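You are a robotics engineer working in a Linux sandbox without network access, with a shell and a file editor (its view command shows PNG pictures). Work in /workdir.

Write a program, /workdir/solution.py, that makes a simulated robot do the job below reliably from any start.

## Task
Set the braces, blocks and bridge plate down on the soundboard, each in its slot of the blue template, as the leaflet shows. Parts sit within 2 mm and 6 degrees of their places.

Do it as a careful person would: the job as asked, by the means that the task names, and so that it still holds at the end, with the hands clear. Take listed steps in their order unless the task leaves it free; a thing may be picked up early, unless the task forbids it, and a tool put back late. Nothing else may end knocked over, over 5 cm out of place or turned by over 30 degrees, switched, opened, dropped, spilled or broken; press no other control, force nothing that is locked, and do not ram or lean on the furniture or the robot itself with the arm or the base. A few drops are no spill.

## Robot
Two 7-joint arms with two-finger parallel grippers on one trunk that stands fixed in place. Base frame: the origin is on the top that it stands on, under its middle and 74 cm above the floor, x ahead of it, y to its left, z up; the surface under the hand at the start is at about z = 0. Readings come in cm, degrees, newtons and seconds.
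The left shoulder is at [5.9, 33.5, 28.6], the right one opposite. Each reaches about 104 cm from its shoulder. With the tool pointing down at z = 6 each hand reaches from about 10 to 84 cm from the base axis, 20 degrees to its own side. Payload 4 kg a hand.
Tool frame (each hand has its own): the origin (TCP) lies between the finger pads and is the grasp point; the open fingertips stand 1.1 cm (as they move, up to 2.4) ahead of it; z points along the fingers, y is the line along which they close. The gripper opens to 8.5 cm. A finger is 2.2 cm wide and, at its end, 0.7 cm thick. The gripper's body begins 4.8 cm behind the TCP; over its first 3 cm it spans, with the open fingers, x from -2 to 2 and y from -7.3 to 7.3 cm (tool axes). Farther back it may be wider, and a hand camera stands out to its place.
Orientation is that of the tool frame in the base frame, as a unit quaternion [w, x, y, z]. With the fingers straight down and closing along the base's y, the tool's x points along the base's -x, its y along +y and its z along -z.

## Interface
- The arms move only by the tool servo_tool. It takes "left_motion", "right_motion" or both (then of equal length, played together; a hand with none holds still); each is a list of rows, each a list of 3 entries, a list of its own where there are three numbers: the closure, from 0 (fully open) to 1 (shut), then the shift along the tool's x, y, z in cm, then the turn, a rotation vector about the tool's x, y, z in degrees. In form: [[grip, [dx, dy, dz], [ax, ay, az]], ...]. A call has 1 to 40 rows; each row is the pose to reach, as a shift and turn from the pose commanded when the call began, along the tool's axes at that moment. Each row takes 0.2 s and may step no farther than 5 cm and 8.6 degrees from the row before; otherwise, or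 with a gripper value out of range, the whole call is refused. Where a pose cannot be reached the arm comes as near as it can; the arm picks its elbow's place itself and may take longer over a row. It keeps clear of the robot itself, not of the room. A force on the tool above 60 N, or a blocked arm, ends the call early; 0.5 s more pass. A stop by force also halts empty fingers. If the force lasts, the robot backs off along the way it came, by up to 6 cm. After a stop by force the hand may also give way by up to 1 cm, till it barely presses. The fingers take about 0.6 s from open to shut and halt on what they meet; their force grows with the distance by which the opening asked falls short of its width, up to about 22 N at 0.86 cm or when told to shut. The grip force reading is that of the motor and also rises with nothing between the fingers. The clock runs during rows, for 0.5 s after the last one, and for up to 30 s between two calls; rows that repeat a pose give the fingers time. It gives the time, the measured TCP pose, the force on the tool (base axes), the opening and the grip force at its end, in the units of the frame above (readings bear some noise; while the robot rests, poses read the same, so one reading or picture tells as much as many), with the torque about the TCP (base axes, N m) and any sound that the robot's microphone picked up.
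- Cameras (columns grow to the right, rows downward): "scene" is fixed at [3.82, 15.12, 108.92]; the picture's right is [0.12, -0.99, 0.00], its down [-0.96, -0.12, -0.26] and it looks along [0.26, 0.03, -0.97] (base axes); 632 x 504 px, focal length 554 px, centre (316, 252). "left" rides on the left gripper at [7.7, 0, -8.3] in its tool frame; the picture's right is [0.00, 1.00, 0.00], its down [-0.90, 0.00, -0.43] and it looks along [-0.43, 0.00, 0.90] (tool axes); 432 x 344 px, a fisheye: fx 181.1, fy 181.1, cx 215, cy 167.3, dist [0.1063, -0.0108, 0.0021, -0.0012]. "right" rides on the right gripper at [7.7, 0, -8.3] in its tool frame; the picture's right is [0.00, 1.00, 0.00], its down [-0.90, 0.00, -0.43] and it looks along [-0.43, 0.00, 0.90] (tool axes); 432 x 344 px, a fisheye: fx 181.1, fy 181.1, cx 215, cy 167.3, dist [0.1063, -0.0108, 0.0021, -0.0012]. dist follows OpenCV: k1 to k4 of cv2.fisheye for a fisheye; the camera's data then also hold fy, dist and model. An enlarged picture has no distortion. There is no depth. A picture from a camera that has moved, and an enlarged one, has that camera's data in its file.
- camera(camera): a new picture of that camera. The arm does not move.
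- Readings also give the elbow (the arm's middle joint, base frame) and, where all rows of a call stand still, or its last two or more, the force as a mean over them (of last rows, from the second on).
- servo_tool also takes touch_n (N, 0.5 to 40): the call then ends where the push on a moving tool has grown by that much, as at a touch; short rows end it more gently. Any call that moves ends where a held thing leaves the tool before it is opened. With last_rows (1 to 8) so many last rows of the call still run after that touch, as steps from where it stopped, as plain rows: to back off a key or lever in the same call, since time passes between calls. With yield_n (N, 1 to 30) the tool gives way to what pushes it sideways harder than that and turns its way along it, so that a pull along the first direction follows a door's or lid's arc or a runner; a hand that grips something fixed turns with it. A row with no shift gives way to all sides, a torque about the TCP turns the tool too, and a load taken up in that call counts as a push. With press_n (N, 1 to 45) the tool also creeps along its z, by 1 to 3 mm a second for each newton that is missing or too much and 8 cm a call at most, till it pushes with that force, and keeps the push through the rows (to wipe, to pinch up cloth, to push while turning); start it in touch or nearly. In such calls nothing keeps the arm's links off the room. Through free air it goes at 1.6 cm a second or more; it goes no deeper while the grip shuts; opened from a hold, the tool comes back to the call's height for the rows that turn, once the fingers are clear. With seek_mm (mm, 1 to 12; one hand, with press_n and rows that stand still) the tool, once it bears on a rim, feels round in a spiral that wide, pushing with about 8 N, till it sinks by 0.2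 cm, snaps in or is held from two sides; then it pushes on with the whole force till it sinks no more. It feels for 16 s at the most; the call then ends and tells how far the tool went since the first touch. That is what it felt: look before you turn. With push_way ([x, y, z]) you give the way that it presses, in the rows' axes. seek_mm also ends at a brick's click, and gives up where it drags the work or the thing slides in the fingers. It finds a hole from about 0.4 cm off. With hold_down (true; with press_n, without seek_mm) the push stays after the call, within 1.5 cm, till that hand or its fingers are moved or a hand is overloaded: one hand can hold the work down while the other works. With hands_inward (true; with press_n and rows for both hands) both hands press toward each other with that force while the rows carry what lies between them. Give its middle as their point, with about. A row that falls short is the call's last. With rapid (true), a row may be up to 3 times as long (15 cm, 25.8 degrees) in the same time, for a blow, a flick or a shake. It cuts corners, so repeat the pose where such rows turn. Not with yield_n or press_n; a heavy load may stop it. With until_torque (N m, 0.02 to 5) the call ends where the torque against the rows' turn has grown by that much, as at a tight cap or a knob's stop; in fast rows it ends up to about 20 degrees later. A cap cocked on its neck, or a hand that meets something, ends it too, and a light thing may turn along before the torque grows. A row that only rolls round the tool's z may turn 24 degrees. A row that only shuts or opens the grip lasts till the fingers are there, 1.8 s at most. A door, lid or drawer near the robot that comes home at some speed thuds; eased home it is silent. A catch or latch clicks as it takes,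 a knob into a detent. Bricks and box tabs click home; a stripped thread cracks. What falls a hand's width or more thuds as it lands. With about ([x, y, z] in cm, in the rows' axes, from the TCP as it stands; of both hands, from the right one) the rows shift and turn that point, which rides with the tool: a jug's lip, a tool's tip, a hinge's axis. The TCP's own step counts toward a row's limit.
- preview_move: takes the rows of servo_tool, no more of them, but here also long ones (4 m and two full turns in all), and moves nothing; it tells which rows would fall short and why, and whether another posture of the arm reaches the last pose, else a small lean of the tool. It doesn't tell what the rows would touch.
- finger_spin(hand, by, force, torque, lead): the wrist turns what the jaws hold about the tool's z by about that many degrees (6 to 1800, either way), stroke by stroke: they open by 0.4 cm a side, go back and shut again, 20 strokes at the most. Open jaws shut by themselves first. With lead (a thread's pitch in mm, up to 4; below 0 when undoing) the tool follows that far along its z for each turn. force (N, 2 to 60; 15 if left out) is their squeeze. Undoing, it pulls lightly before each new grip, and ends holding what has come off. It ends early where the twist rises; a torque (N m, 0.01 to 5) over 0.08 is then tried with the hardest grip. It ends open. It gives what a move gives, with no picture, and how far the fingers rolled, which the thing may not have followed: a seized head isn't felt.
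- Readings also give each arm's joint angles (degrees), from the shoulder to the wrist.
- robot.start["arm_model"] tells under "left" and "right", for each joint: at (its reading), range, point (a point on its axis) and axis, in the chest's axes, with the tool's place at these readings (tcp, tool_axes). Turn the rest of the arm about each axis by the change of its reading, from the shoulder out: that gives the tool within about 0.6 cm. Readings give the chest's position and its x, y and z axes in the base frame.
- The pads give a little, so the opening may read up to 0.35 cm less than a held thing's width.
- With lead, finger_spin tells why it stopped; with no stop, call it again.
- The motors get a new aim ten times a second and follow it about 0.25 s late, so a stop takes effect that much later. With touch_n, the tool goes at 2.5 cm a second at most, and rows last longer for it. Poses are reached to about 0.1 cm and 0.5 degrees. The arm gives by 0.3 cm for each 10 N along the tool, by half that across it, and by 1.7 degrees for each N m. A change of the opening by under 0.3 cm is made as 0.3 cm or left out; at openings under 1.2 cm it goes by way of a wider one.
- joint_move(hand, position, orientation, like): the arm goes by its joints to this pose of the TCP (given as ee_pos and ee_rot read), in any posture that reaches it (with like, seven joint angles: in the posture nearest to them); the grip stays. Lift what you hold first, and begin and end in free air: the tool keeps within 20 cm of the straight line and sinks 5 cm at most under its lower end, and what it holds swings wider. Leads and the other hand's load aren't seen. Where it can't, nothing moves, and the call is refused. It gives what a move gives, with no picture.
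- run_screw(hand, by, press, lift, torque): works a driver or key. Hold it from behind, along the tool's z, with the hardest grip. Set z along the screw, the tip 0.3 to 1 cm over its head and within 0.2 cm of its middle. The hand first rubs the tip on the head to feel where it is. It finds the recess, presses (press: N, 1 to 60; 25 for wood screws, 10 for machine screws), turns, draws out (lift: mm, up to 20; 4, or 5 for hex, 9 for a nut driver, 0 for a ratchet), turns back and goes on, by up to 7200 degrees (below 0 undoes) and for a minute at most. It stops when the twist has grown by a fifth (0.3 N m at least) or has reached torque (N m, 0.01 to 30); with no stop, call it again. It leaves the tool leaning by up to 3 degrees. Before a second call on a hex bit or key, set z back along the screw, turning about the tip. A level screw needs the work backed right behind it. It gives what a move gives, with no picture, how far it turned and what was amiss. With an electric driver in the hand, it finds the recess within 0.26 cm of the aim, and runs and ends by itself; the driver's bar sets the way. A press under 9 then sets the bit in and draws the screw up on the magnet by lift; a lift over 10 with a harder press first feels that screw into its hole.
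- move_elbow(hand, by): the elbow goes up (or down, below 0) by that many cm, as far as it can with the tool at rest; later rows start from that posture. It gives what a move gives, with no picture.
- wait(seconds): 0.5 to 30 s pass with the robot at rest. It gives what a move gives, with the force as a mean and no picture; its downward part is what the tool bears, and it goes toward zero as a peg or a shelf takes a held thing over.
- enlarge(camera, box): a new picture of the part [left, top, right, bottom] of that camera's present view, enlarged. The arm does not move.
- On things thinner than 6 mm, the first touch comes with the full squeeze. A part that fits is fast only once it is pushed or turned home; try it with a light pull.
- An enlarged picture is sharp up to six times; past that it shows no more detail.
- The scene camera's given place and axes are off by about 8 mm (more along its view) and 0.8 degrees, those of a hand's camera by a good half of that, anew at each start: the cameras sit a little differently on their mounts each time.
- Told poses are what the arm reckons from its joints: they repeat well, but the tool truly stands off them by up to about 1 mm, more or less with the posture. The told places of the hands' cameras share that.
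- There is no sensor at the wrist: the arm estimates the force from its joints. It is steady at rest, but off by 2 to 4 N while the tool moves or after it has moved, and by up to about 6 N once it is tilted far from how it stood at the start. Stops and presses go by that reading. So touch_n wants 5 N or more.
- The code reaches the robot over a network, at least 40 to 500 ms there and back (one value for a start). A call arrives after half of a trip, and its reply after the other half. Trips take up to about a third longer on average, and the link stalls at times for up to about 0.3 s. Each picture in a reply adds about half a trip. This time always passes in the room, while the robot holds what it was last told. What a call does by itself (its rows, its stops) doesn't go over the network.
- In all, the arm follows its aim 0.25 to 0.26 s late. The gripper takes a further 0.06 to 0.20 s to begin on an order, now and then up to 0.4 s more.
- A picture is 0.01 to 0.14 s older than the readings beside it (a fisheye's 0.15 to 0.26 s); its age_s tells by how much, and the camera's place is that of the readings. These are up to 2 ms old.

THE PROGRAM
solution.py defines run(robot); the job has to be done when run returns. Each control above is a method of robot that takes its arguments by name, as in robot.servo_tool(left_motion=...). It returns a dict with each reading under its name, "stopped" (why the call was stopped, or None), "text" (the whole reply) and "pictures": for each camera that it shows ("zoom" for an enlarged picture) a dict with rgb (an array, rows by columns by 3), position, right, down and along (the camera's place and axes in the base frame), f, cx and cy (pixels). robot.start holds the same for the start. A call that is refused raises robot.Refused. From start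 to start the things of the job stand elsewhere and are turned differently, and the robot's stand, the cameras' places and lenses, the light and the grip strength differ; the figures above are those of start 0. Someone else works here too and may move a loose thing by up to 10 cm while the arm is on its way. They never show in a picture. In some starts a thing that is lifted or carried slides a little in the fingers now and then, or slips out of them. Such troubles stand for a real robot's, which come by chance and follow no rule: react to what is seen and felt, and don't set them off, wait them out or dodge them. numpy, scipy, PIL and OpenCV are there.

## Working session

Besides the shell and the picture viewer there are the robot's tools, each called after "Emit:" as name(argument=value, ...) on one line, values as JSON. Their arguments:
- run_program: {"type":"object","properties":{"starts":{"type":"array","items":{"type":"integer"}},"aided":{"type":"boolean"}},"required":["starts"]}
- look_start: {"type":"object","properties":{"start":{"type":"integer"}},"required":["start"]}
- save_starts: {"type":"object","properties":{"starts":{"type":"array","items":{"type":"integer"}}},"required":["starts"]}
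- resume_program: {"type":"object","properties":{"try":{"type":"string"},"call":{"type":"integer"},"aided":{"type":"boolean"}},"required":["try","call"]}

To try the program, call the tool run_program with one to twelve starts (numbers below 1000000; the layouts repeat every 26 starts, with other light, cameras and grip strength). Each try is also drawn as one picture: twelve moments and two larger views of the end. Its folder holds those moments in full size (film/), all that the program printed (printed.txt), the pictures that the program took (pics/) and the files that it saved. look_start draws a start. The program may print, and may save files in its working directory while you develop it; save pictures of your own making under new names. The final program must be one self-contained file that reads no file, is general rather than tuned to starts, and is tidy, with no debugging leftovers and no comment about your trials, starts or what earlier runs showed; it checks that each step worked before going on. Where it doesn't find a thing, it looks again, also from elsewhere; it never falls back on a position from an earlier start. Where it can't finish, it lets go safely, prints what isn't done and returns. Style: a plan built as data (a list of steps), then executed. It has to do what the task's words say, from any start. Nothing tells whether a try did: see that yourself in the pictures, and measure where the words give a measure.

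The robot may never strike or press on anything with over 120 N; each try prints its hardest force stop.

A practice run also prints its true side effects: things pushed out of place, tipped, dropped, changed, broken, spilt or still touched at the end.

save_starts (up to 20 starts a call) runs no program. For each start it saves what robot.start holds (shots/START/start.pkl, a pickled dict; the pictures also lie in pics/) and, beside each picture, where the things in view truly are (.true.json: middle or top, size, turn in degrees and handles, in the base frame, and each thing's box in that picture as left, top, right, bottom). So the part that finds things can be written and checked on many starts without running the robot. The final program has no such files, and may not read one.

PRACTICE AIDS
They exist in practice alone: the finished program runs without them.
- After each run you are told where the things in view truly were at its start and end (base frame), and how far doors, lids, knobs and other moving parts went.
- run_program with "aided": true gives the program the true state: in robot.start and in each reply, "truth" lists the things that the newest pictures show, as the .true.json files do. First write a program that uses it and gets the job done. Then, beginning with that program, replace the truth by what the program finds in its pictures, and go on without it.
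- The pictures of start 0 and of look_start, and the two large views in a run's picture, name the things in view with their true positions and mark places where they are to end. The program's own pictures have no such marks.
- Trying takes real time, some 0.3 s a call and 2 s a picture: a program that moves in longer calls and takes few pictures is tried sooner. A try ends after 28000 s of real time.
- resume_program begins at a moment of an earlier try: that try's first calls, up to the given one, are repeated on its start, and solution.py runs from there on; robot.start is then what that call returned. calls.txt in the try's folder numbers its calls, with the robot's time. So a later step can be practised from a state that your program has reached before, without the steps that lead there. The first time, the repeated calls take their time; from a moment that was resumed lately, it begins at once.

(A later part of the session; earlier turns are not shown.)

```bash
cd /workdir; cat src/90_*; cat dev/devbuild.sh dev/build.sh; cat dev/bench.py
```

```text
# ---------------------------------------------------------------- the job

VIEW_HEIGHT = 2.0  # of a held part over the template while both are measured: clear of the seated braces
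SUNK = 0.15        # over its seat, a part counts as in its slot
ATTEMPTS = 14      # transfers that a step may take

PECKS = [move(flat(0, 0, 0, 137.5 * turn), (0.035 * turn ** 0.5, 0, 0)) for turn in range(45)]  # an even spread

# The slim brace's way from the lap joint into its slot: x, y and z of its notch, the dip of its long end, its yaw.
INTO_SLOT = [
    (0, 0, 0.55, 0, 0), (0.12, 0, 0.55, 0.4, 0),                                      # the long end dips,
    (0.12, 0, 0.55, 1.0, 1.3), (0.12, 0, 0.55, 1.4, -1.5), (0.12, 0, 0.55, 1.8, 1.5),  # sways into the slot
    (0.12, 0, 0.55, 2.1, -0.8), (-0.2, 0, 0.55, 2.1, 0),                              # and butts on its end;
    (-0.2, 0.12, 0.35, 1.4, 0.4), (-0.2, -0.12, 0.2, 0.8, -0.4), (-0.2, 0.12, 0.08, 0.3, 0.4),  # the rest follows
    (0, 0, 0, 0, 0)]


def about_notch(x, y, z, dip=0, yaw=0):
    return pose((x + NOTCH_X, y, z), (0, -dip, yaw)) @ pose((-NOTCH_X, 0, 0))


CIRCLING = [move(flat(0, 0, 0, 1440 * share), (0.3 * np.sin(np.pi * share), 0, 0)) for share in np.linspace(0, 1, 37)]


class Job(Worker):
    """Carries out the plan."""

    def __init__(self, robot):
        super().__init__(robot)
        self.attempts = Counter()  # by step, and by step, hand and grasp
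        self.fumbles = 0           # tries in a row to take a part

    def take(self, hand, part, grasp):
        """Measures the part twice more on the way down, grips it and lifts it."""
        for height in (2.5, 0):
            self.confirm(self.look(hand, around(part.corners, 4)), part)
            reach = plan_reach(self.room, hand, part, grasp.tool, grasp.width)
            if reach is None:
                raise Trouble(f"there is no room for the fingers at the {part.shape.name}")
            if abs(reach.opening - hand.asked) > 0.1:
                hand.set_opening(reach.opening)
            hand.over(reach.tool)
            if not hand.slide(raised(reach.tool, height), touch_n=7):
                raise self.lost(part, f"the fingers met something at the {part.shape.name}")
        hand.settle(reach.tool)
        fits = hand.grip(grasp.width)
        if not fits and (is_ready(part) or part.shape is PLATE or hand.opening < 0.4):
            hand.release(reach.opening)
            raise self.lost(part, f"the fingers missed the {part.shape.name}")
        self.room.loose.remove(part)
        miss = (inv(part.frame @ grasp.tool) @ hand.tool)[:3, 3]
        hand.load, hand.held = part, inv(grasp.holding @ pose(miss * (1, 0, 1)))
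        self.fumbles, self.unsure = 0, True
        hand.rise()
        if not fits:
            raise Trouble(f"the {part.shape.name} is held askew")

    def set_down(self, hand, reach):
        """Leaves the held part on the table."""
        if not self.travel(hand, reach.angles, reach.hover):
            raise Trouble(f"there is no free way for the {hand.load.shape.name}")
        hand.slide(raised(reach.tool, 1.8), touch_n=7)
        hand.slide(raised(reach.tool, -0.6), stride=0.25, touch_n=5)
        hand.release(reach.opening)
        self.room.loose.append(reach.part)
        hand.rise()

    def hand_over(self, giver, give, relay):
        """Passes the held part to the other hand, which sets it down."""
        taker, take = relay.hand, relay.pick
        taker.set_opening(take.opening)
        if not (self.travel(giver, give.angles, give.hover) and giver.slide(give.tool)
                and self.travel(taker, take.angles, take.hover)):
            raise Trouble("the hands cannot get together")
        try:
            tool = giver.tool @ giver.held @ relay.grasp.holding
            if taker.slide(tool, touch_n=7) and taker.grip(relay.grasp.width):
                taker.load, taker.held = take.part, inv(relay.grasp.holding)
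                giver.release(give.opening)
        finally:
            for hand, reach in ((taker, take), (giver, give)):
                if hand.load is None:
                    hand.set_opening(reach.opening)
                    hand.slide(reach.hover)
        if taker.load is None:
            raise Trouble(f"the other hand missed the {take.part.shape.name}")
        self.set_down(taker, relay.put)

    def showing_places(self, hand, seat):
        """Poses of the tool beside the seat at which the slot's end and the held part's would show, the best first."""
        room, shape, lens = self.room, hand.load.shape, local(hand.held, LENS)
        side = np.sign(lens[0])
        end = shape.corners[side * shape.corners[:, 0] > 0]
        end = np.vstack([end + (side * out, 0, 0) for out in (0, 0.3, 0.6)])

        def flaws(frame):
            behind = ground_behind(move(frame, lens), move(frame, end))
            blue = BLUE.under(behind) & (gaps_to_spheres(as_spheres(move(room.template, behind)), room.fixed) > 0.3)
            crowding = max(0, 2 - room.gap_to_furniture(as_spheres(move(room.template @ frame, shape.corners))))
            return 10 * (1 - blue.mean()) + 2 * crowding + np.linalg.norm(local(seat, frame[:3, 3])[:2] + (side * 1.5, 0))

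        frames = [raised(seat, VIEW_HEIGHT - seat[2, 3]) @ pose((x, way * (y + shape.size[1]), 0))
                  for x in (0, 1.5, -1.5, 3, -3) for y in (0.6, 1.2, 2) for way in (1, -1)]
        return [room.template @ frame @ inv(hand.held) for frame in sorted(frames, key=flaws)]

    def show(self, hand, tool, angles):
        """Brings the held part to a showing place, in a posture like `angles`. Returns whether it could."""
        hover = raised(tool, HOVER_FLOOR - lowest(placed(tool, hand.riding)))
        postures = [hand.chain.follow(goal, angles) for goal in (tool, hover)]
        if any(posture is None or hand.chain.slack(posture) < 1 for posture in postures):
            return False
        spheres = hand.chain.body(postures, hand.riding).reshape(-1, 4)
        if self.room.gap_to_furniture(spheres) < -0.3 or self.room.gap_to_things(spheres) < 0:
            return False
        hand.rise()
        return self.travel(hand, postures[1], hover) and hand.slide(tool)

    def line_up(self, hand, reach):
        """Measures the held part and the template in one view. Returns the tool's pose that seats the part."""
        room, shape = self.room, hand.load.shape
        seat = inv(room.template) @ reach.part.frame
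        reached = (tool for tool in self.showing_places(hand, seat) if self.show(hand, tool, reach.angles))
        for tool in itertools.islice(reached, 3):
            view = self.look(hand, around(move(tool @ hand.held, shape.corners[:4]), 4 if shape.pale else 5.5))
            held = Part(standing(shape), hand.tool @ hand.held)
            template = fit_template(view, room.template, [part.corners for part in room.parts + [held]])
            if template is not None:
                higher = template[2, 3] - TEMPLATE_TOP
                frame = fit_held(view, raised(held.frame, higher), shape)
                if frame is not None:
                    hand.held = inv(hand.tool) @ raised(frame, -higher)
                    return template @ seat @ inv(frame) @ hand.tool
        raise Trouble(f"the {shape.name} cannot be lined up with its slot")

    def join(self, hand, goal):
        """Works the slim brace into the lap joint and its slot. Returns whether it may be let go."""
        def tool(*station):
            return goal @ hand.held @ about_notch(*station) @ inv(hand.held)

        def passes(spot, edge):
            low = tool(*spot, edge - 0.3)
            hand.slide(low, stride=0.3)
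            return hand.tool[2, 3] - low[2, 3] < 0.14

        def peck(spots, edges):
            """Taps at one spot after the other till the brace gets past the edges at those heights."""
            for spot in spots:
                high = tool(*spot, 1.9)
                hand.play([raised(hand.aim, high[2, 3] - hand.aim[2, 3])] * 2 + [high])
                if all(passes(spot, edge) for edge in edges):
                    return spot
            raise Trouble("the cross braces do not go together")

        aside = 0.3 * np.sign(inv(hand.held)[0, 3] - NOTCH_X)  # so that only the other's notch lets it pass
        hand.settle(tool(aside, 0, 1.9))
        _, across = peck([(aside, x) for x, _, _ in PECKS], edges=[1.55])
        x, y = peck([(x, across + 0.6 * y) for x, y, _ in PECKS], edges=[1.55, 0.8])
        stations = np.add(INTO_SLOT, (x, y / 2, 0, 0, 0))
        hand.play([tool(*row) for a, b in zip(stations, stations[1:]) for row in np.linspace(a, b, 5)[1:]])
        return self.press(hand, goal) < SLOT_DEPTH

    def press(self, hand, goal):
        """Lowers the held part till it bears. Returns how far it then is over its seat."""
        hand.slide(raised(goal, -0.3), stride=0.25, touch_n=5)
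        if hand.tool[2, 3] - goal[2, 3] > SUNK:
            hand.slide(goal, stride=0.1, touch_n=7)
        return hand.tool[2, 3] - goal[2, 3]

    def insert(self, hand, goal):
        """Lowers the held part and feels for the slot. Returns whether it sank in."""
        hand.over(goal)
        if hand.load.shape is SLIM_BRACE:
            return self.join(hand, goal)
        hand.settle(raised(goal, 0.8))
        height = self.press(hand, goal)
        for _ in range(2):
            if height > SUNK:
                hand.play([hand.aim], press_n=6, seek_mm=2, push_way=(-hand.tool[2, :3]).tolist())
                height = hand.tool[2, 3] - goal[2, 3]
        return height <= SUNK

    def seat(self, hand, step, reach):
        """Sets the held part into its slot and lets go. One that slips out right over the slot may well fall in."""
        goal = self.line_up(hand, reach)
        with contextlib.suppress(Slip):
            if not self.insert(hand, goal):
                raise Trouble(f"the {step.shape.name} does not go into its slot")
        hand.release(reach.opening)
        self.room.seated[step] = Part(standing(step.shape), self.room.template @ step.seat)
        hand.rise()

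    def judge(self, view, steps):
        """Whether the view shows the parts of these steps in their seats; None for one that it cannot tell of."""
        room = self.room
        template = fit_template(view, room.template, [part.corners for part in room.parts])
        return [None if template is None else shows_seated(
            view, template, step, [part.corners for part in room.parts if part is not room.seated[step]])
            for step in steps]

    def verdicts(self, step, side):
        """Whether each end of a part shows in its seat, as seen from one side."""
        part, length = self.room.seated[step], step.shape.size[0]
        hand = self.face(part.middle, side_offsets(part, [side]))
        spots = [move(part.frame, (x, 0, 0)) for x in ([0] if length < 11 else [-length / 4, length / 4])]
        return [self.judge(self.look(hand, around(spot, 7)), [step])[0] for spot in spots if hand]

    def sits(self, step):
        """Looks at a part from one side, and from the other if it is flat or in doubt."""
        verdicts = self.verdicts(step, 1)
        if step.shape is PLATE or not verdicts or not all(verdicts):
            verdicts += self.verdicts(step, -1)
        return verdicts.count(False) <= (step.shape is not PLATE and verdicts.count(True) > 1)

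    def unseat(self, step):
        """Counts a step's part as loose again, and looks where it is."""
        part = self.room.seated.pop(step)
        self.examine(part.middle, [])
        if step.shape.size[0] in self.missing():
            self.room.loose.append(part)

    def check(self, hand, step, reach):
        """Makes sure that a part sits in its slot."""
        if not (self.sits(step) or step.shape is PLATE and self.rub(hand, reach, CIRCLING) and self.sits(step)):
            self.unseat(step)
            raise Trouble(f"the {step.shape.name} does not sit in its slot")

    def inspect(self):
        """Looks over all the seated parts once more, and closely at the doubtful ones. Returns whether all sit."""
        room, steps, verdicts = self.room, list(self.room.seated), []
        for turn in (0, 90) if steps else ():
            offsets = [move(flat(0, 0, 0, turn + way), (17, 0, 27)) for way in (200, 20, 170, -10)]
            if hand := self.face(room.template[:3, 3], offsets):
                verdicts.append(self.judge(self.look(hand, around(room.template[:3, 3], 17)), steps))
        shown = [step for step, *seen in zip(steps, *verdicts) if any(seen) and False not in seen]
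        out = [step for step in steps if step not in shown and not self.sits(step)]
        for step in out:
            print(f"Trouble: the {step.shape.name} has come out of its slot.")
            self.unseat(step)
        self.unsure = False
        return not out

    def candidates(self, step):
        """The loose parts that a step could use, the nearest to its slot first."""
        room, seat = self.room, self.room.template @ step.seat
        while True:
            parts = [part for part in room.loose if part.shape.size[0] == step.shape.size[0]]
            fitting = [part for part in parts if not step.shape.notch_z or part.facing_known and part.shape is step.shape]
            unknown = [part for part in parts if not part.facing_known]
            if fitting or not any(map(is_ready, unknown)):
                return sorted(fitting or unknown, key=lambda part: np.linalg.norm(part.middle - seat[:3, 3]))
            self.find_notch(next(filter(is_ready, unknown)))

    def transfers(self, step):
        """Yields ways to get on with a step: its part goes to the seat or to a better place, or another one yields."""
        def staging(part):
            return itertools.islice(plan_staging(room, self.hands_for(part.middle), part, seat), 6)

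        def clearing(others):
            for other in others:
                yield from itertools.islice(plan_clearing(room, self.hands_for(other.middle), other, parts[0]), 3)

        room, seat, parts = self.room, self.room.template @ step.seat, self.candidates(step)
        others = sorted(room.without(parts[0]).loose, key=lambda other: gap_of(parts[0], other))
        yield from clearing(other for other in others if lies_on(other, parts[0]))
        for stray in [part for part in room.loose if room.on_board(part.middle)]:
            yield from staging(stray) if stray in parts else clearing([stray])
        for part in parts:
            yield from itertools.islice(plan_setting(room, self.hands_for(part.middle), part, seat), 4)
        for part in parts[:2]:
            yield from staging(part)
        yield from clearing(other for other in others[:3] if gap_of(parts[0], other) < 7)

    def dislodge(self, part):
        """Drags a part that cannot be taken, and has it looked for anew."""
        self.fumbles = 0
        if self.drag(part):
            raise self.lost(part, f"the {part.shape.name} had to be dragged clear")
        raise Trouble(f"there is no way to take the {part.shape.name}")

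    def carry_out(self, step, transfer):
        """Takes the part that the hand hovers over, and gets it to where the transfer ends."""
        hand = transfer.hand
        self.attempts[step, hand, transfer.grasp] += 1
        self.fumbles += 1
        self.take(hand, transfer.pick.part, transfer.grasp)
        if transfer.to_slot:
            self.seat(hand, step, transfer.put)
            self.check(hand, step, transfer.put)
        elif transfer.relay:
            self.hand_over(hand, transfer.put, transfer.relay)
        else:
            self.set_down(hand, transfer.put)
        self.unsure = False

    def advance(self, step):
        """Makes one transfer toward a step."""
        for transfer in self.transfers(step):
            hand, pick = transfer.hand, transfer.pick
            if self.fumbles > 3:
                return self.dislodge(pick.part)
            if self.attempts[step, hand, transfer.grasp] < 2 and transfer.is_free(self.room):
                hand.set_opening(pick.opening)
                if self.travel(hand, pick.angles, pick.hover):
                    return self.carry_out(step, transfer)
        return self.dislodge(self.candidates(step)[0])

    def put_away(self, hand):
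        """Sets the held part down at a free place, else where it came from, else right below."""
        room, part = self.room, hand.load
        places = list(itertools.islice(free_places(room, part.shape.size, hand.tool[:3, 3]), 400)) + [part.foot]
        for reach in itertools.islice(plan_puts(room, hand, part, inv(hand.held), hand.span, places), 12):
            if room.route(hand, hand.angles, reach.angles, hand.riding):
                self.set_down(hand, reach)
                return
        hand.slide(raised(hand.aim, -hand.aim[2, 3]), touch_n=5)
        hand.release(hand.span + 1)
        self.hints.append(hand.tool[None, :3, 3])
        hand.rise()

    def recover(self):
        """Gets both hands up, and empty."""
        for hand in self.hands:
            hand.rise()
            if hand.load is not None:
                self.put_away(hand)

    def persist(self, action, attempts):
        """Repeats an action till it reports that it is done, recovering from troubles. Returns whether it did."""
        for _ in range(attempts):
            try:
                self.recover()
                if action():
                    return True
            except Trouble as trouble:
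                print(f"Trouble: {trouble}.")
                self.suspect = trouble.near
        return False

    def get_bearings(self):
        """Calibrates the cameras and looks for all the parts. Returns whether a hand can be used."""
        for turned, hand in itertools.product((0, 45), self.hands[::-1]):
            if hand not in self.able:
                self.calibrate(hand, turned)
        if self.able:
            self.search(lambda: not self.missing())
        return bool(self.able)

    def undone(self):
        return [step for step in PLAN if step not in self.room.seated]

    def do(self, step):
        """Carries out a step of the plan. Returns whether its part sits in the slot."""
        while step not in self.room.seated and self.attempts[step] < ATTEMPTS:
            self.attempts[step] += 1
            if self.search(lambda: step.shape.size[0] not in self.missing()):
                self.advance(step)
            else:
                self.attempts[step] += ATTEMPTS // 2
        return step in self.room.seated

    def work(self):
        """Goes through the open steps in order. Returns whether it is at an end: all done, or a step given up."""
        if self.unsure:
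            self.inspect()
        return not all(self.do(step) for step in self.undone()) or self.inspect()

    def withdraw(self):
        for hand in self.hands:
            self.park(hand)
        return True


def run(robot):
    try:
        job = Job(robot)
    except Trouble as trouble:
        print(f"Nothing is done: {trouble}.")
        return
    if job.persist(job.get_bearings, 3):
        job.persist(job.work, 3 * ATTEMPTS)
    job.persist(job.withdraw, 4)
    undone = [step.shape.name for step in job.undone()]
    print("Not done: " + ", ".join(undone) if undone else "All parts sit in their slots.")
cd /workdir; cat src/[0-9]*.py dev/wrap.py $@ > solution.py; python3 -c "import solution"
cd /workdir; cat src/[0-9]*.py > solution.py
# drop bench
_rng = [None]; _due = [None]; _dropped = Counter()
def _drop(hand, way):
    asked = hand.asked; rows = []
    for k in range(1, 5):
        goal = shifted(hand.aim, way * k) @ pose(turn=(_rng[0].uniform(-3, 3), 0, 0))
        st = inv(hand.aim) @ goal
        rows.append([1 if k < 2 else 1 - (hand.span + 0.5) / 8.5, st[:3, 3].tolist(), turn_of(st).tolist()])
    _p('BENCH DROP', hand.load.shape.name, hand.tool[:3, 3])
    hand.robot.servo_tool(**{hand.name + '_motion': rows})
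    r = hand.robot.servo_tool(**{hand.name + '_motion': [[1, [0, 0, 0], [0, 0, 0]]]})
    try: hand.read(r)
    finally: hand.aim = hand.tool
_take0 = Job.take
def _take(self, hand, part, grasp):
    if _rng[0] is None: _rng[0] = np.random.default_rng(int(abs(hand.robot.start['pictures']['left']['rgb'].sum())))
    _take0(self, hand, part, grasp); _due[0] = None
    n = len(self.room.seated)
    if _rng[0].random() < 0.5 and not _dropped[n]:
        _dropped[n] += 1
        if _rng[0].random() < 0.3: _drop(hand, np.array((0, 0, 1.5)))
        else: _due[0] = _rng[0].uniform(0.15, 1)
Job.take = _take
_swing0 = Hand.swing
def _swing(self, angles, goal, leg=50):
    if self.load is not None and _due[0]:
        f, _due[0] = _due[0], None
        mid = self.angles + f * (angles - self.angles); a = self.chain.forward(mid)[0]; b = self.chain.forward(self.angles + (f - 0.1) * (angles - self.angles))[0]
        _swing0(self, mid, a)
        _drop(self, unit((a - b)[:3, 3] * (1, 1, 0)) * _rng[0].uniform(0.3, 1.2))
    return _swing0(self, angles, goal, leg)
Hand.swing = _swing
```

```bash
cd /workdir; cp -r src /tmp/src_bak7; cat dev/wrap.py; cat dev/ed.py; cat dev/t_rec.py; grep -n "Stance(\|\.standing\|facing_known\|plan_puts\|plan_standing" src/* dev/*.py | cut -c1-170
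```

```text
# ======== development wrapper
import pickle, time, traceback, os
np.set_printoptions(precision=2, suppress=True, linewidth=220)
LOG = []; ANG = []; T0 = time.time(); NCALL = [0]
def _wrap(cls, name, after=None, before=None):
    old = getattr(cls, name) if not isinstance(cls, dict) else cls[name]
    def new(*a, **k):
        if before: before(*a, **k)
        r = old(*a, **k)
        if after: after(r, *a, **k)
        return r
    if isinstance(cls, dict): cls[name] = new
    else: setattr(cls, name, new)
_print = print
def _p(*a): _print('[%d %.0fs]' % (NCALL[0], time.time() - T0), *a, flush=True)
print = _p
def _d(f): return '%s %.1f' % (f[:3, 3], heading(f[:2, 0]))
def _pd(p): return '%s%s %s' % (p.shape.name, '' if p.stance.standing else ' FALLEN%d' % stances_of(p.shape).index(p.stance), _d(p.foot))
def _e(a, b):
    e = inv(a) @ b
    return '%s mm %s deg' % (np.round(e[:3, 3] * 10, 1), np.round(turn_of(e), 2))
def _pack(p): return (p.shape.name, p.frame, stances_of(p.shape).index(p.stance), p.foot, p.facing_known)
class _Robot:
    def __init__(self, r): self.r, self.start, self.Refused, self.last = r, r.start, r.Refused, r.start
    def __getattr__(self, n):
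        def f(**k):
            NCALL[0] += 1
            try:
                self.last = out = getattr(self.r, n)(**k)
            except self.Refused as e:
                NCALL[0] -= 1
                _p('REFUSED', n, e, k.get('hand'), np.array(k.get('like', 0)), 'from', np.array(self.last.get(k.get('hand', 'left') + '_joint angles', 0)))
                raise
            ANG.append((NCALL[0], n, {a: out.get(a) for a in ('left_joint angles', 'right_joint angles', 'left_elbow', 'right_elbow', 'stopped')}, k.get('like'), k.get('hand')))
            if out.get('stopped') or 'seek_mm' in k: _p('   ', n, {a: b for a, b in k.items() if 'motion' not in a and a not in ('like', 'orientation', 'push_way', 'position')}, 'STOP', str(out.get('stopped'))[:90])
            return out
        return f
def _look(v, self, hand, points):
    v.call = NCALL[0]
    LOG.append(dict(call=NCALL[0], hand=hand.name, picture=v.picture, tool=hand.tool, opening=hand.opening, hidden=np.packbits(v.hidden), offset=hand.camera.offset, gains=hand.camera.gains,
                    template=self.room.template, load=hand.load and hand.load.shape.name, held=hand.held, truth=hand.robot.last.get('truth'), rests=self.room.rests, angles=hand.angles,
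                    loose=[_pack(p) for p in self.room.loose], seated=[PLAN.index(s) for s in self.room.seated]))
_wrap(Worker, 'look', _look)
_wrap(Worker, 'calibrate', lambda r, s, h, t: _p('calibrated', h.name, h in s.able, h.camera.offset[:3, 3], turn_of(h.camera.offset), _d(s.room.template), len(s.room.loose)))
_wrap(Worker, 'find_notch', lambda r, s, p: _p('notch', [_pd(q) for q in s.room.loose if q.facing_known]))
_wrap(Worker, 'examine', lambda r, s, spot, e: _p('   examined', spot[:2], len(s.room.loose), [float(k) for k in s.missing()]))
_wrap(Worker, 'discover', lambda r, s, p, d: r and SNAPS and _p('   discovered', _pd(r), '%.2f' % p.match(r)))
_B = [None]
_wrap(Worker, 'confirm', lambda r, s, v, p: _p('   again', _e(_B[0], p.foot)), lambda s, v, p: _B.__setitem__(0, p.foot))
_wrap(Job, 'take', lambda r, s, h, p, g: _p('   took w=%.2f' % h.opening), lambda s, h, p, g: _p('take', _pd(p), h.name, 'cost %.1f' % g.cost, 'lean', np.round(np.degrees(np.arcsin((p.stance.frame @ g.tool)[:2, 2]))), 'x %.1f' % g.tool[0, 3], 'open %.1f' % h.asked))
_wrap(Job, 'set_down', None, lambda s, h, r: _p('set down', _pd(r.part)))
_wrap(Job, 'judge', lambda r, s, v, st: len(st) > 1 and _p('   overview', ''.join('?' if x is None else '+' if x else '-' for x in r)))
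_wrap(Job, 'verdicts', lambda r, *a: _p('   seated?', r))
def _snap(job, step):
    room = job.room
    SNAPS[NCALL[0]] = dict(step=PLAN.index(step), template=room.template, rests=room.rests, bare=room.bare.copy(), able=[h.name for h in job.able],
        loose=[_pack(p) for p in room.loose], seated=[PLAN.index(s) for s in room.seated],
        hands={h.name: (h.camera.offset, h.asked, h.aim) for h in job.hands})
    _p('STEP', PLAN.index(step), step.shape.name, len(room.loose))
SNAPS = {}
_wrap(Job, 'do', None, _snap)
_wrap(globals(), 'fit_held', lambda r, v, f, *a: _p('   held', None if r is None else _e(f, r)))

_wrap(Job, 'insert', lambda r, s, h, g: _p('   insert', r, _e(g, h.tool), 'dz %.1f' % (10 * (h.tool[2, 3] - g[2, 3])), h.force))
_wrap(Trouble, '__init__', lambda r, s, why, near=None: near is not None and _p('   near', near))
_run = run
RESUME = None
def _restore(job, sn):
    room = job.room; SH = {s.shape.name: s.shape for s in PLAN}
    for h in job.hands:
        h.camera.offset, h.asked, h.aim = sn['hands'][h.name]
    room.template, room.rests, room.bare = sn['template'], sn['rests'], sn['bare']
    room.walls = Walls([h.overview for h in job.hands], room.template)
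    job.able = [h for h in job.hands if h.name in sn['able']]
    room.loose = [Part(stances_of(SH[n])[k], foot, known) for n, f, k, foot, known in sn['loose']]
    room.seated = {PLAN[k]: Part(standing(PLAN[k].shape), room.template @ PLAN[k].seat) for k in sn['seated']}
def _resumed(robot):
    d, call = RESUME
    first, snaps = pickle.load(open(d + '/snaps.pkl', 'rb')); sn = snaps[call]; now = robot.start
    robot.start = first; job = Job(robot); NCALL[0] = call
    for h in job.hands: h.read(now)
    _restore(job, sn)
    return job, sn['step']
def _rest(job, k):
    job.persist(job.work, 40)
    job.persist(job.withdraw, 4)
def run(robot):
    robot = _Robot(robot)
    import signal
    def _alarm(*a): raise SystemError('WATCHDOG')
    signal.signal(signal.SIGALRM, _alarm); signal.alarm(1900)
    try:
        _rest(*_resumed(robot)) if RESUME else _run(robot)
    except Exception:
        _p('CRASH', traceback.format_exc()[-1500:])
    finally:
        pickle.dump(LOG, open('log.pkl', 'wb')); pickle.dump(ANG, open('ang.pkl', 'wb')); pickle.dump((robot.start, SNAPS), open('snaps.pkl', 'wb')); _p('end')
        _print('\n'.join([' '] * 1500))
_wrap(Job, 'hand_over', None, lambda s, g, give, r: _p('hand over at', give.tool[:3, 3], 'taker cost %.1f w %.1f' % (r.grasp.cost, r.grasp.width)))
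_wrap(Hand, 'grip', lambda r, h, w: r or _p('   grip missed: %.2f for %.2f' % (h.opening, w)))
_wrap(Worker, 'stir', lambda r, s, spot: _p('stir', spot, r))
_wrap(Worker, 'gauge', lambda r, s, p, q: _p('   gauge', [x[:2, 3] for x in s.room.rests or []]))
_wrap(Worker, 'rub', None, lambda s, h, r, sh: _p('rub', h.name, r.tool[:3, 3], sh[-1]))
P='/workdir/src/';J=P+'90_job.py'
def sub(p,a,b):
    s=open(p).read();assert s.count(a)==1,(p,a,s.count(a));open(p,'w').write(s.replace(a,b))
def cut(p,a,b,new):
    s=open(p).read();i=s.index(a);j=s.index(b,i) if b else len(s);open(p,'w').write(s[:i]+new+s[j:])
# usage: t_rec.py [patchfile] -- discovery from scratch in logged views
exec(open('/workdir/dev/lg.py').read().split("if __name__")[0])
import os,multiprocessing as mp
cv2.setNumThreads(1)
if len(sys.argv)>1 and sys.argv[1].endswith('.py'): exec(open(sys.argv[1]).read())
RUNS=os.environ.get('RUNS','016 017 025').split();STEP=int(os.environ.get('STEP',1))
def one(d):
    run=d.split('/')[-1];V=load(run)
    first,snaps=pickle.load(open(d+'/snaps.pkl','rb'))
    class R:pass
    r=R();r.start=first;job=Job(r);room=job.room;room.template=list(snaps.values())[0]['template'];room.walls=Walls([h.overview for h in job.hands],room.template)
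    last={e.e['hand']:e.camera.offset for e in V.values()}
    n=Counter();errs=[];wrong=[];missed=[]
    vs=[(c,v) for c,v in V.items() if not v.e['load'] and v.e['truth']]
    wide=[x for x in vs if x[1].picture['f']<450][:22];vs=wide+[x for x in vs if x[1].picture['f']>=450][::5][:12]
    for c,v in vs[::STEP]:
        v.camera.offset=last[v.e['hand']];v.hidden[[0,-1]]=v.hidden[:,[0,-1]]=1
        room.seated={PLAN[k]:Part(standing(PLAN[k].shape),room.template@PLAN[k].seat) for k in v.e['seated']}
        room.loose=[];room.rests=v.e['rests'] if not 0 in v.e['seated'] and 0 else (v.e['rests'] if 0 in v.e['seated'] else None);job.note(v)
        T=[t for t in v.e['truth'] if t['name'] in SH and t['foot_top_z'][0]<1];got=set()
        for p in room.loose:
            t=min(T,key=lambda t:np.linalg.norm(np.array(t['centre'][:2])-p.middle[:2]),default=None);e=t and np.linalg.norm(np.array(t['centre'][:2])-p.middle[:2])
            if t and t['name'].replace('slim','wide')==p.shape.name and e<1 and p.stance.standing==(t['tilt']<30): n['ok']+=1;errs.append(e);got.add(id(t))
            else: n['wrong']+=1;wrong.append((c,p.shape.name,'' if p.stance.standing else 'F',p.middle[:2].round().tolist(),t and t['name'],t and round(e,1)))
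        for t in T:
            sh=SH[t['name']];p=Part(standing(sh),flat(*t['centre'][:2],t['foot_top_z'][0],t['yaw']+90*(not sh.pale)))
            if id(t) not in got and v.sees_well(p.middle) and v.spared(grown(v.hidden,8),np.vstack([p.corners,p.middle])).all(): n['miss']+=1;missed.append((c,t['name'][:7]))
    return run,n,np.mean(errs),wrong,missed
ds=[d for r in RUNS for d in sorted(glob.glob(f'/workdir/runs/{r}*')) if os.path.exists(d+'/log.pkl')]
tot=Counter()
for run,n,e,w,m in mp.Pool(2).map(one,ds,1):
    tot+=n
    if os.environ.get('V'): print(run,dict(n),'%.2f'%e,w,m if os.environ['V']=='2' else '')
print(dict(tot))
src/20_model.py:168:    return [Stance(shape, pose(), True)] + [Stance(shape, frame, False)
src/20_model.py:180:    facing_known: bool = False  # of a cross brace: its notch has been seen
src/45_parts.py:145:            return self.match(part) - 0.05 * (not part.stance.standing and shown > 0.75) - 0.04 * (not sought)
src/45_parts.py:155:        plausible = best.stance.standing or best.foot[2, 3] > 1 or self.view.sees_well(best.middle, slant=28)
src/70_grasp.py:41:    tip_height = shape.tip_height if stance.standing else max(0.12, height / 2 - 0.7)
src/70_grasp.py:46:                 for shift in ((0, 0.65, -0.65) if stance.standing else (0,))]
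src/70_grasp.py:49:        if roll and (across or not stance.standing):
src/70_grasp.py:57:        grasps.append(Grasp(tool, holding, span, cost, stance.standing and not (across or roll)))
src/70_grasp.py:123:    return part.stance.standing and part.foot[2, 2] > 0.9999 and np.isclose(part.foot[2, 3], heights).any()
src/70_grasp.py:154:def plan_puts(room, hand, part, holding, width, places):
src/70_grasp.py:162:def plan_standing(room, hand, part, grasp, places):
src/70_grasp.py:165:    return next(plan_puts(room.without(part), hand, upright, grasp.holding, grasp.width, places), None)
src/70_grasp.py:192:        put = plan_standing(room, taker, pick.part, taking, places)
src/70_grasp.py:206:        if put := plan_standing(room, hand, part, grasp, places):
src/70_grasp.py:208:        elif not part.stance.standing and (handover := plan_handover(room, hand, grasp, pick, places)):
src/90_job.py:249:            fitting = [part for part in parts if not step.shape.notch_z or part.facing_known and part.shape is step.shape]
src/90_job.py:250:            unknown = [part for part in parts if not part.facing_known]
src/90_job.py:313:        for reach in itertools.islice(plan_puts(room, hand, part, inv(hand.held), hand.span, places), 12):
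dev/t_note.py:10:    t=min(truth,key=lambda t:np.linalg.norm(np.array(t['centre'][:2])-p.middle[:2]));return '%s%s %s z%.1f | %s %.2f'%(p.shape.name,'' if p.stance.standi
dev/t_rec.py:23:            if t and t['name'].replace('slim','wide')==p.shape.name and e<1 and p.stance.standing==(t['tilt']<30): n['ok']+=1;errs.append(e);got.add(id(t)
dev/t_rec.py:24:            else: n['wrong']+=1;wrong.append((c,p.shape.name,'' if p.stance.standing else 'F',p.middle[:2].round().tolist(),t and t['name'],t and round(e,
dev/t_stray.py:22:            k='N' if p.shape.name!=t['name'].replace('slim','wide') else 'S' if p.stance.standing!=(t['tilt']<45) else 'a' if ang>12 and p.shape.pale or
dev/wrap.py:20:def _pd(p): return '%s%s %s' % (p.shape.name, '' if p.stance.standing else ' FALLEN%d' % stances_of(p.shape).index(p.stance), _d(p.foot))
dev/wrap.py:24:def _pack(p): return (p.shape.name, p.frame, stances_of(p.shape).index(p.stance), p.foot, p.facing_known)
dev/wrap.py:47:_wrap(Worker, 'find_notch', lambda r, s, p: _p('notch', [_pd(q) for q in s.room.loose if q.facing_known]))
```

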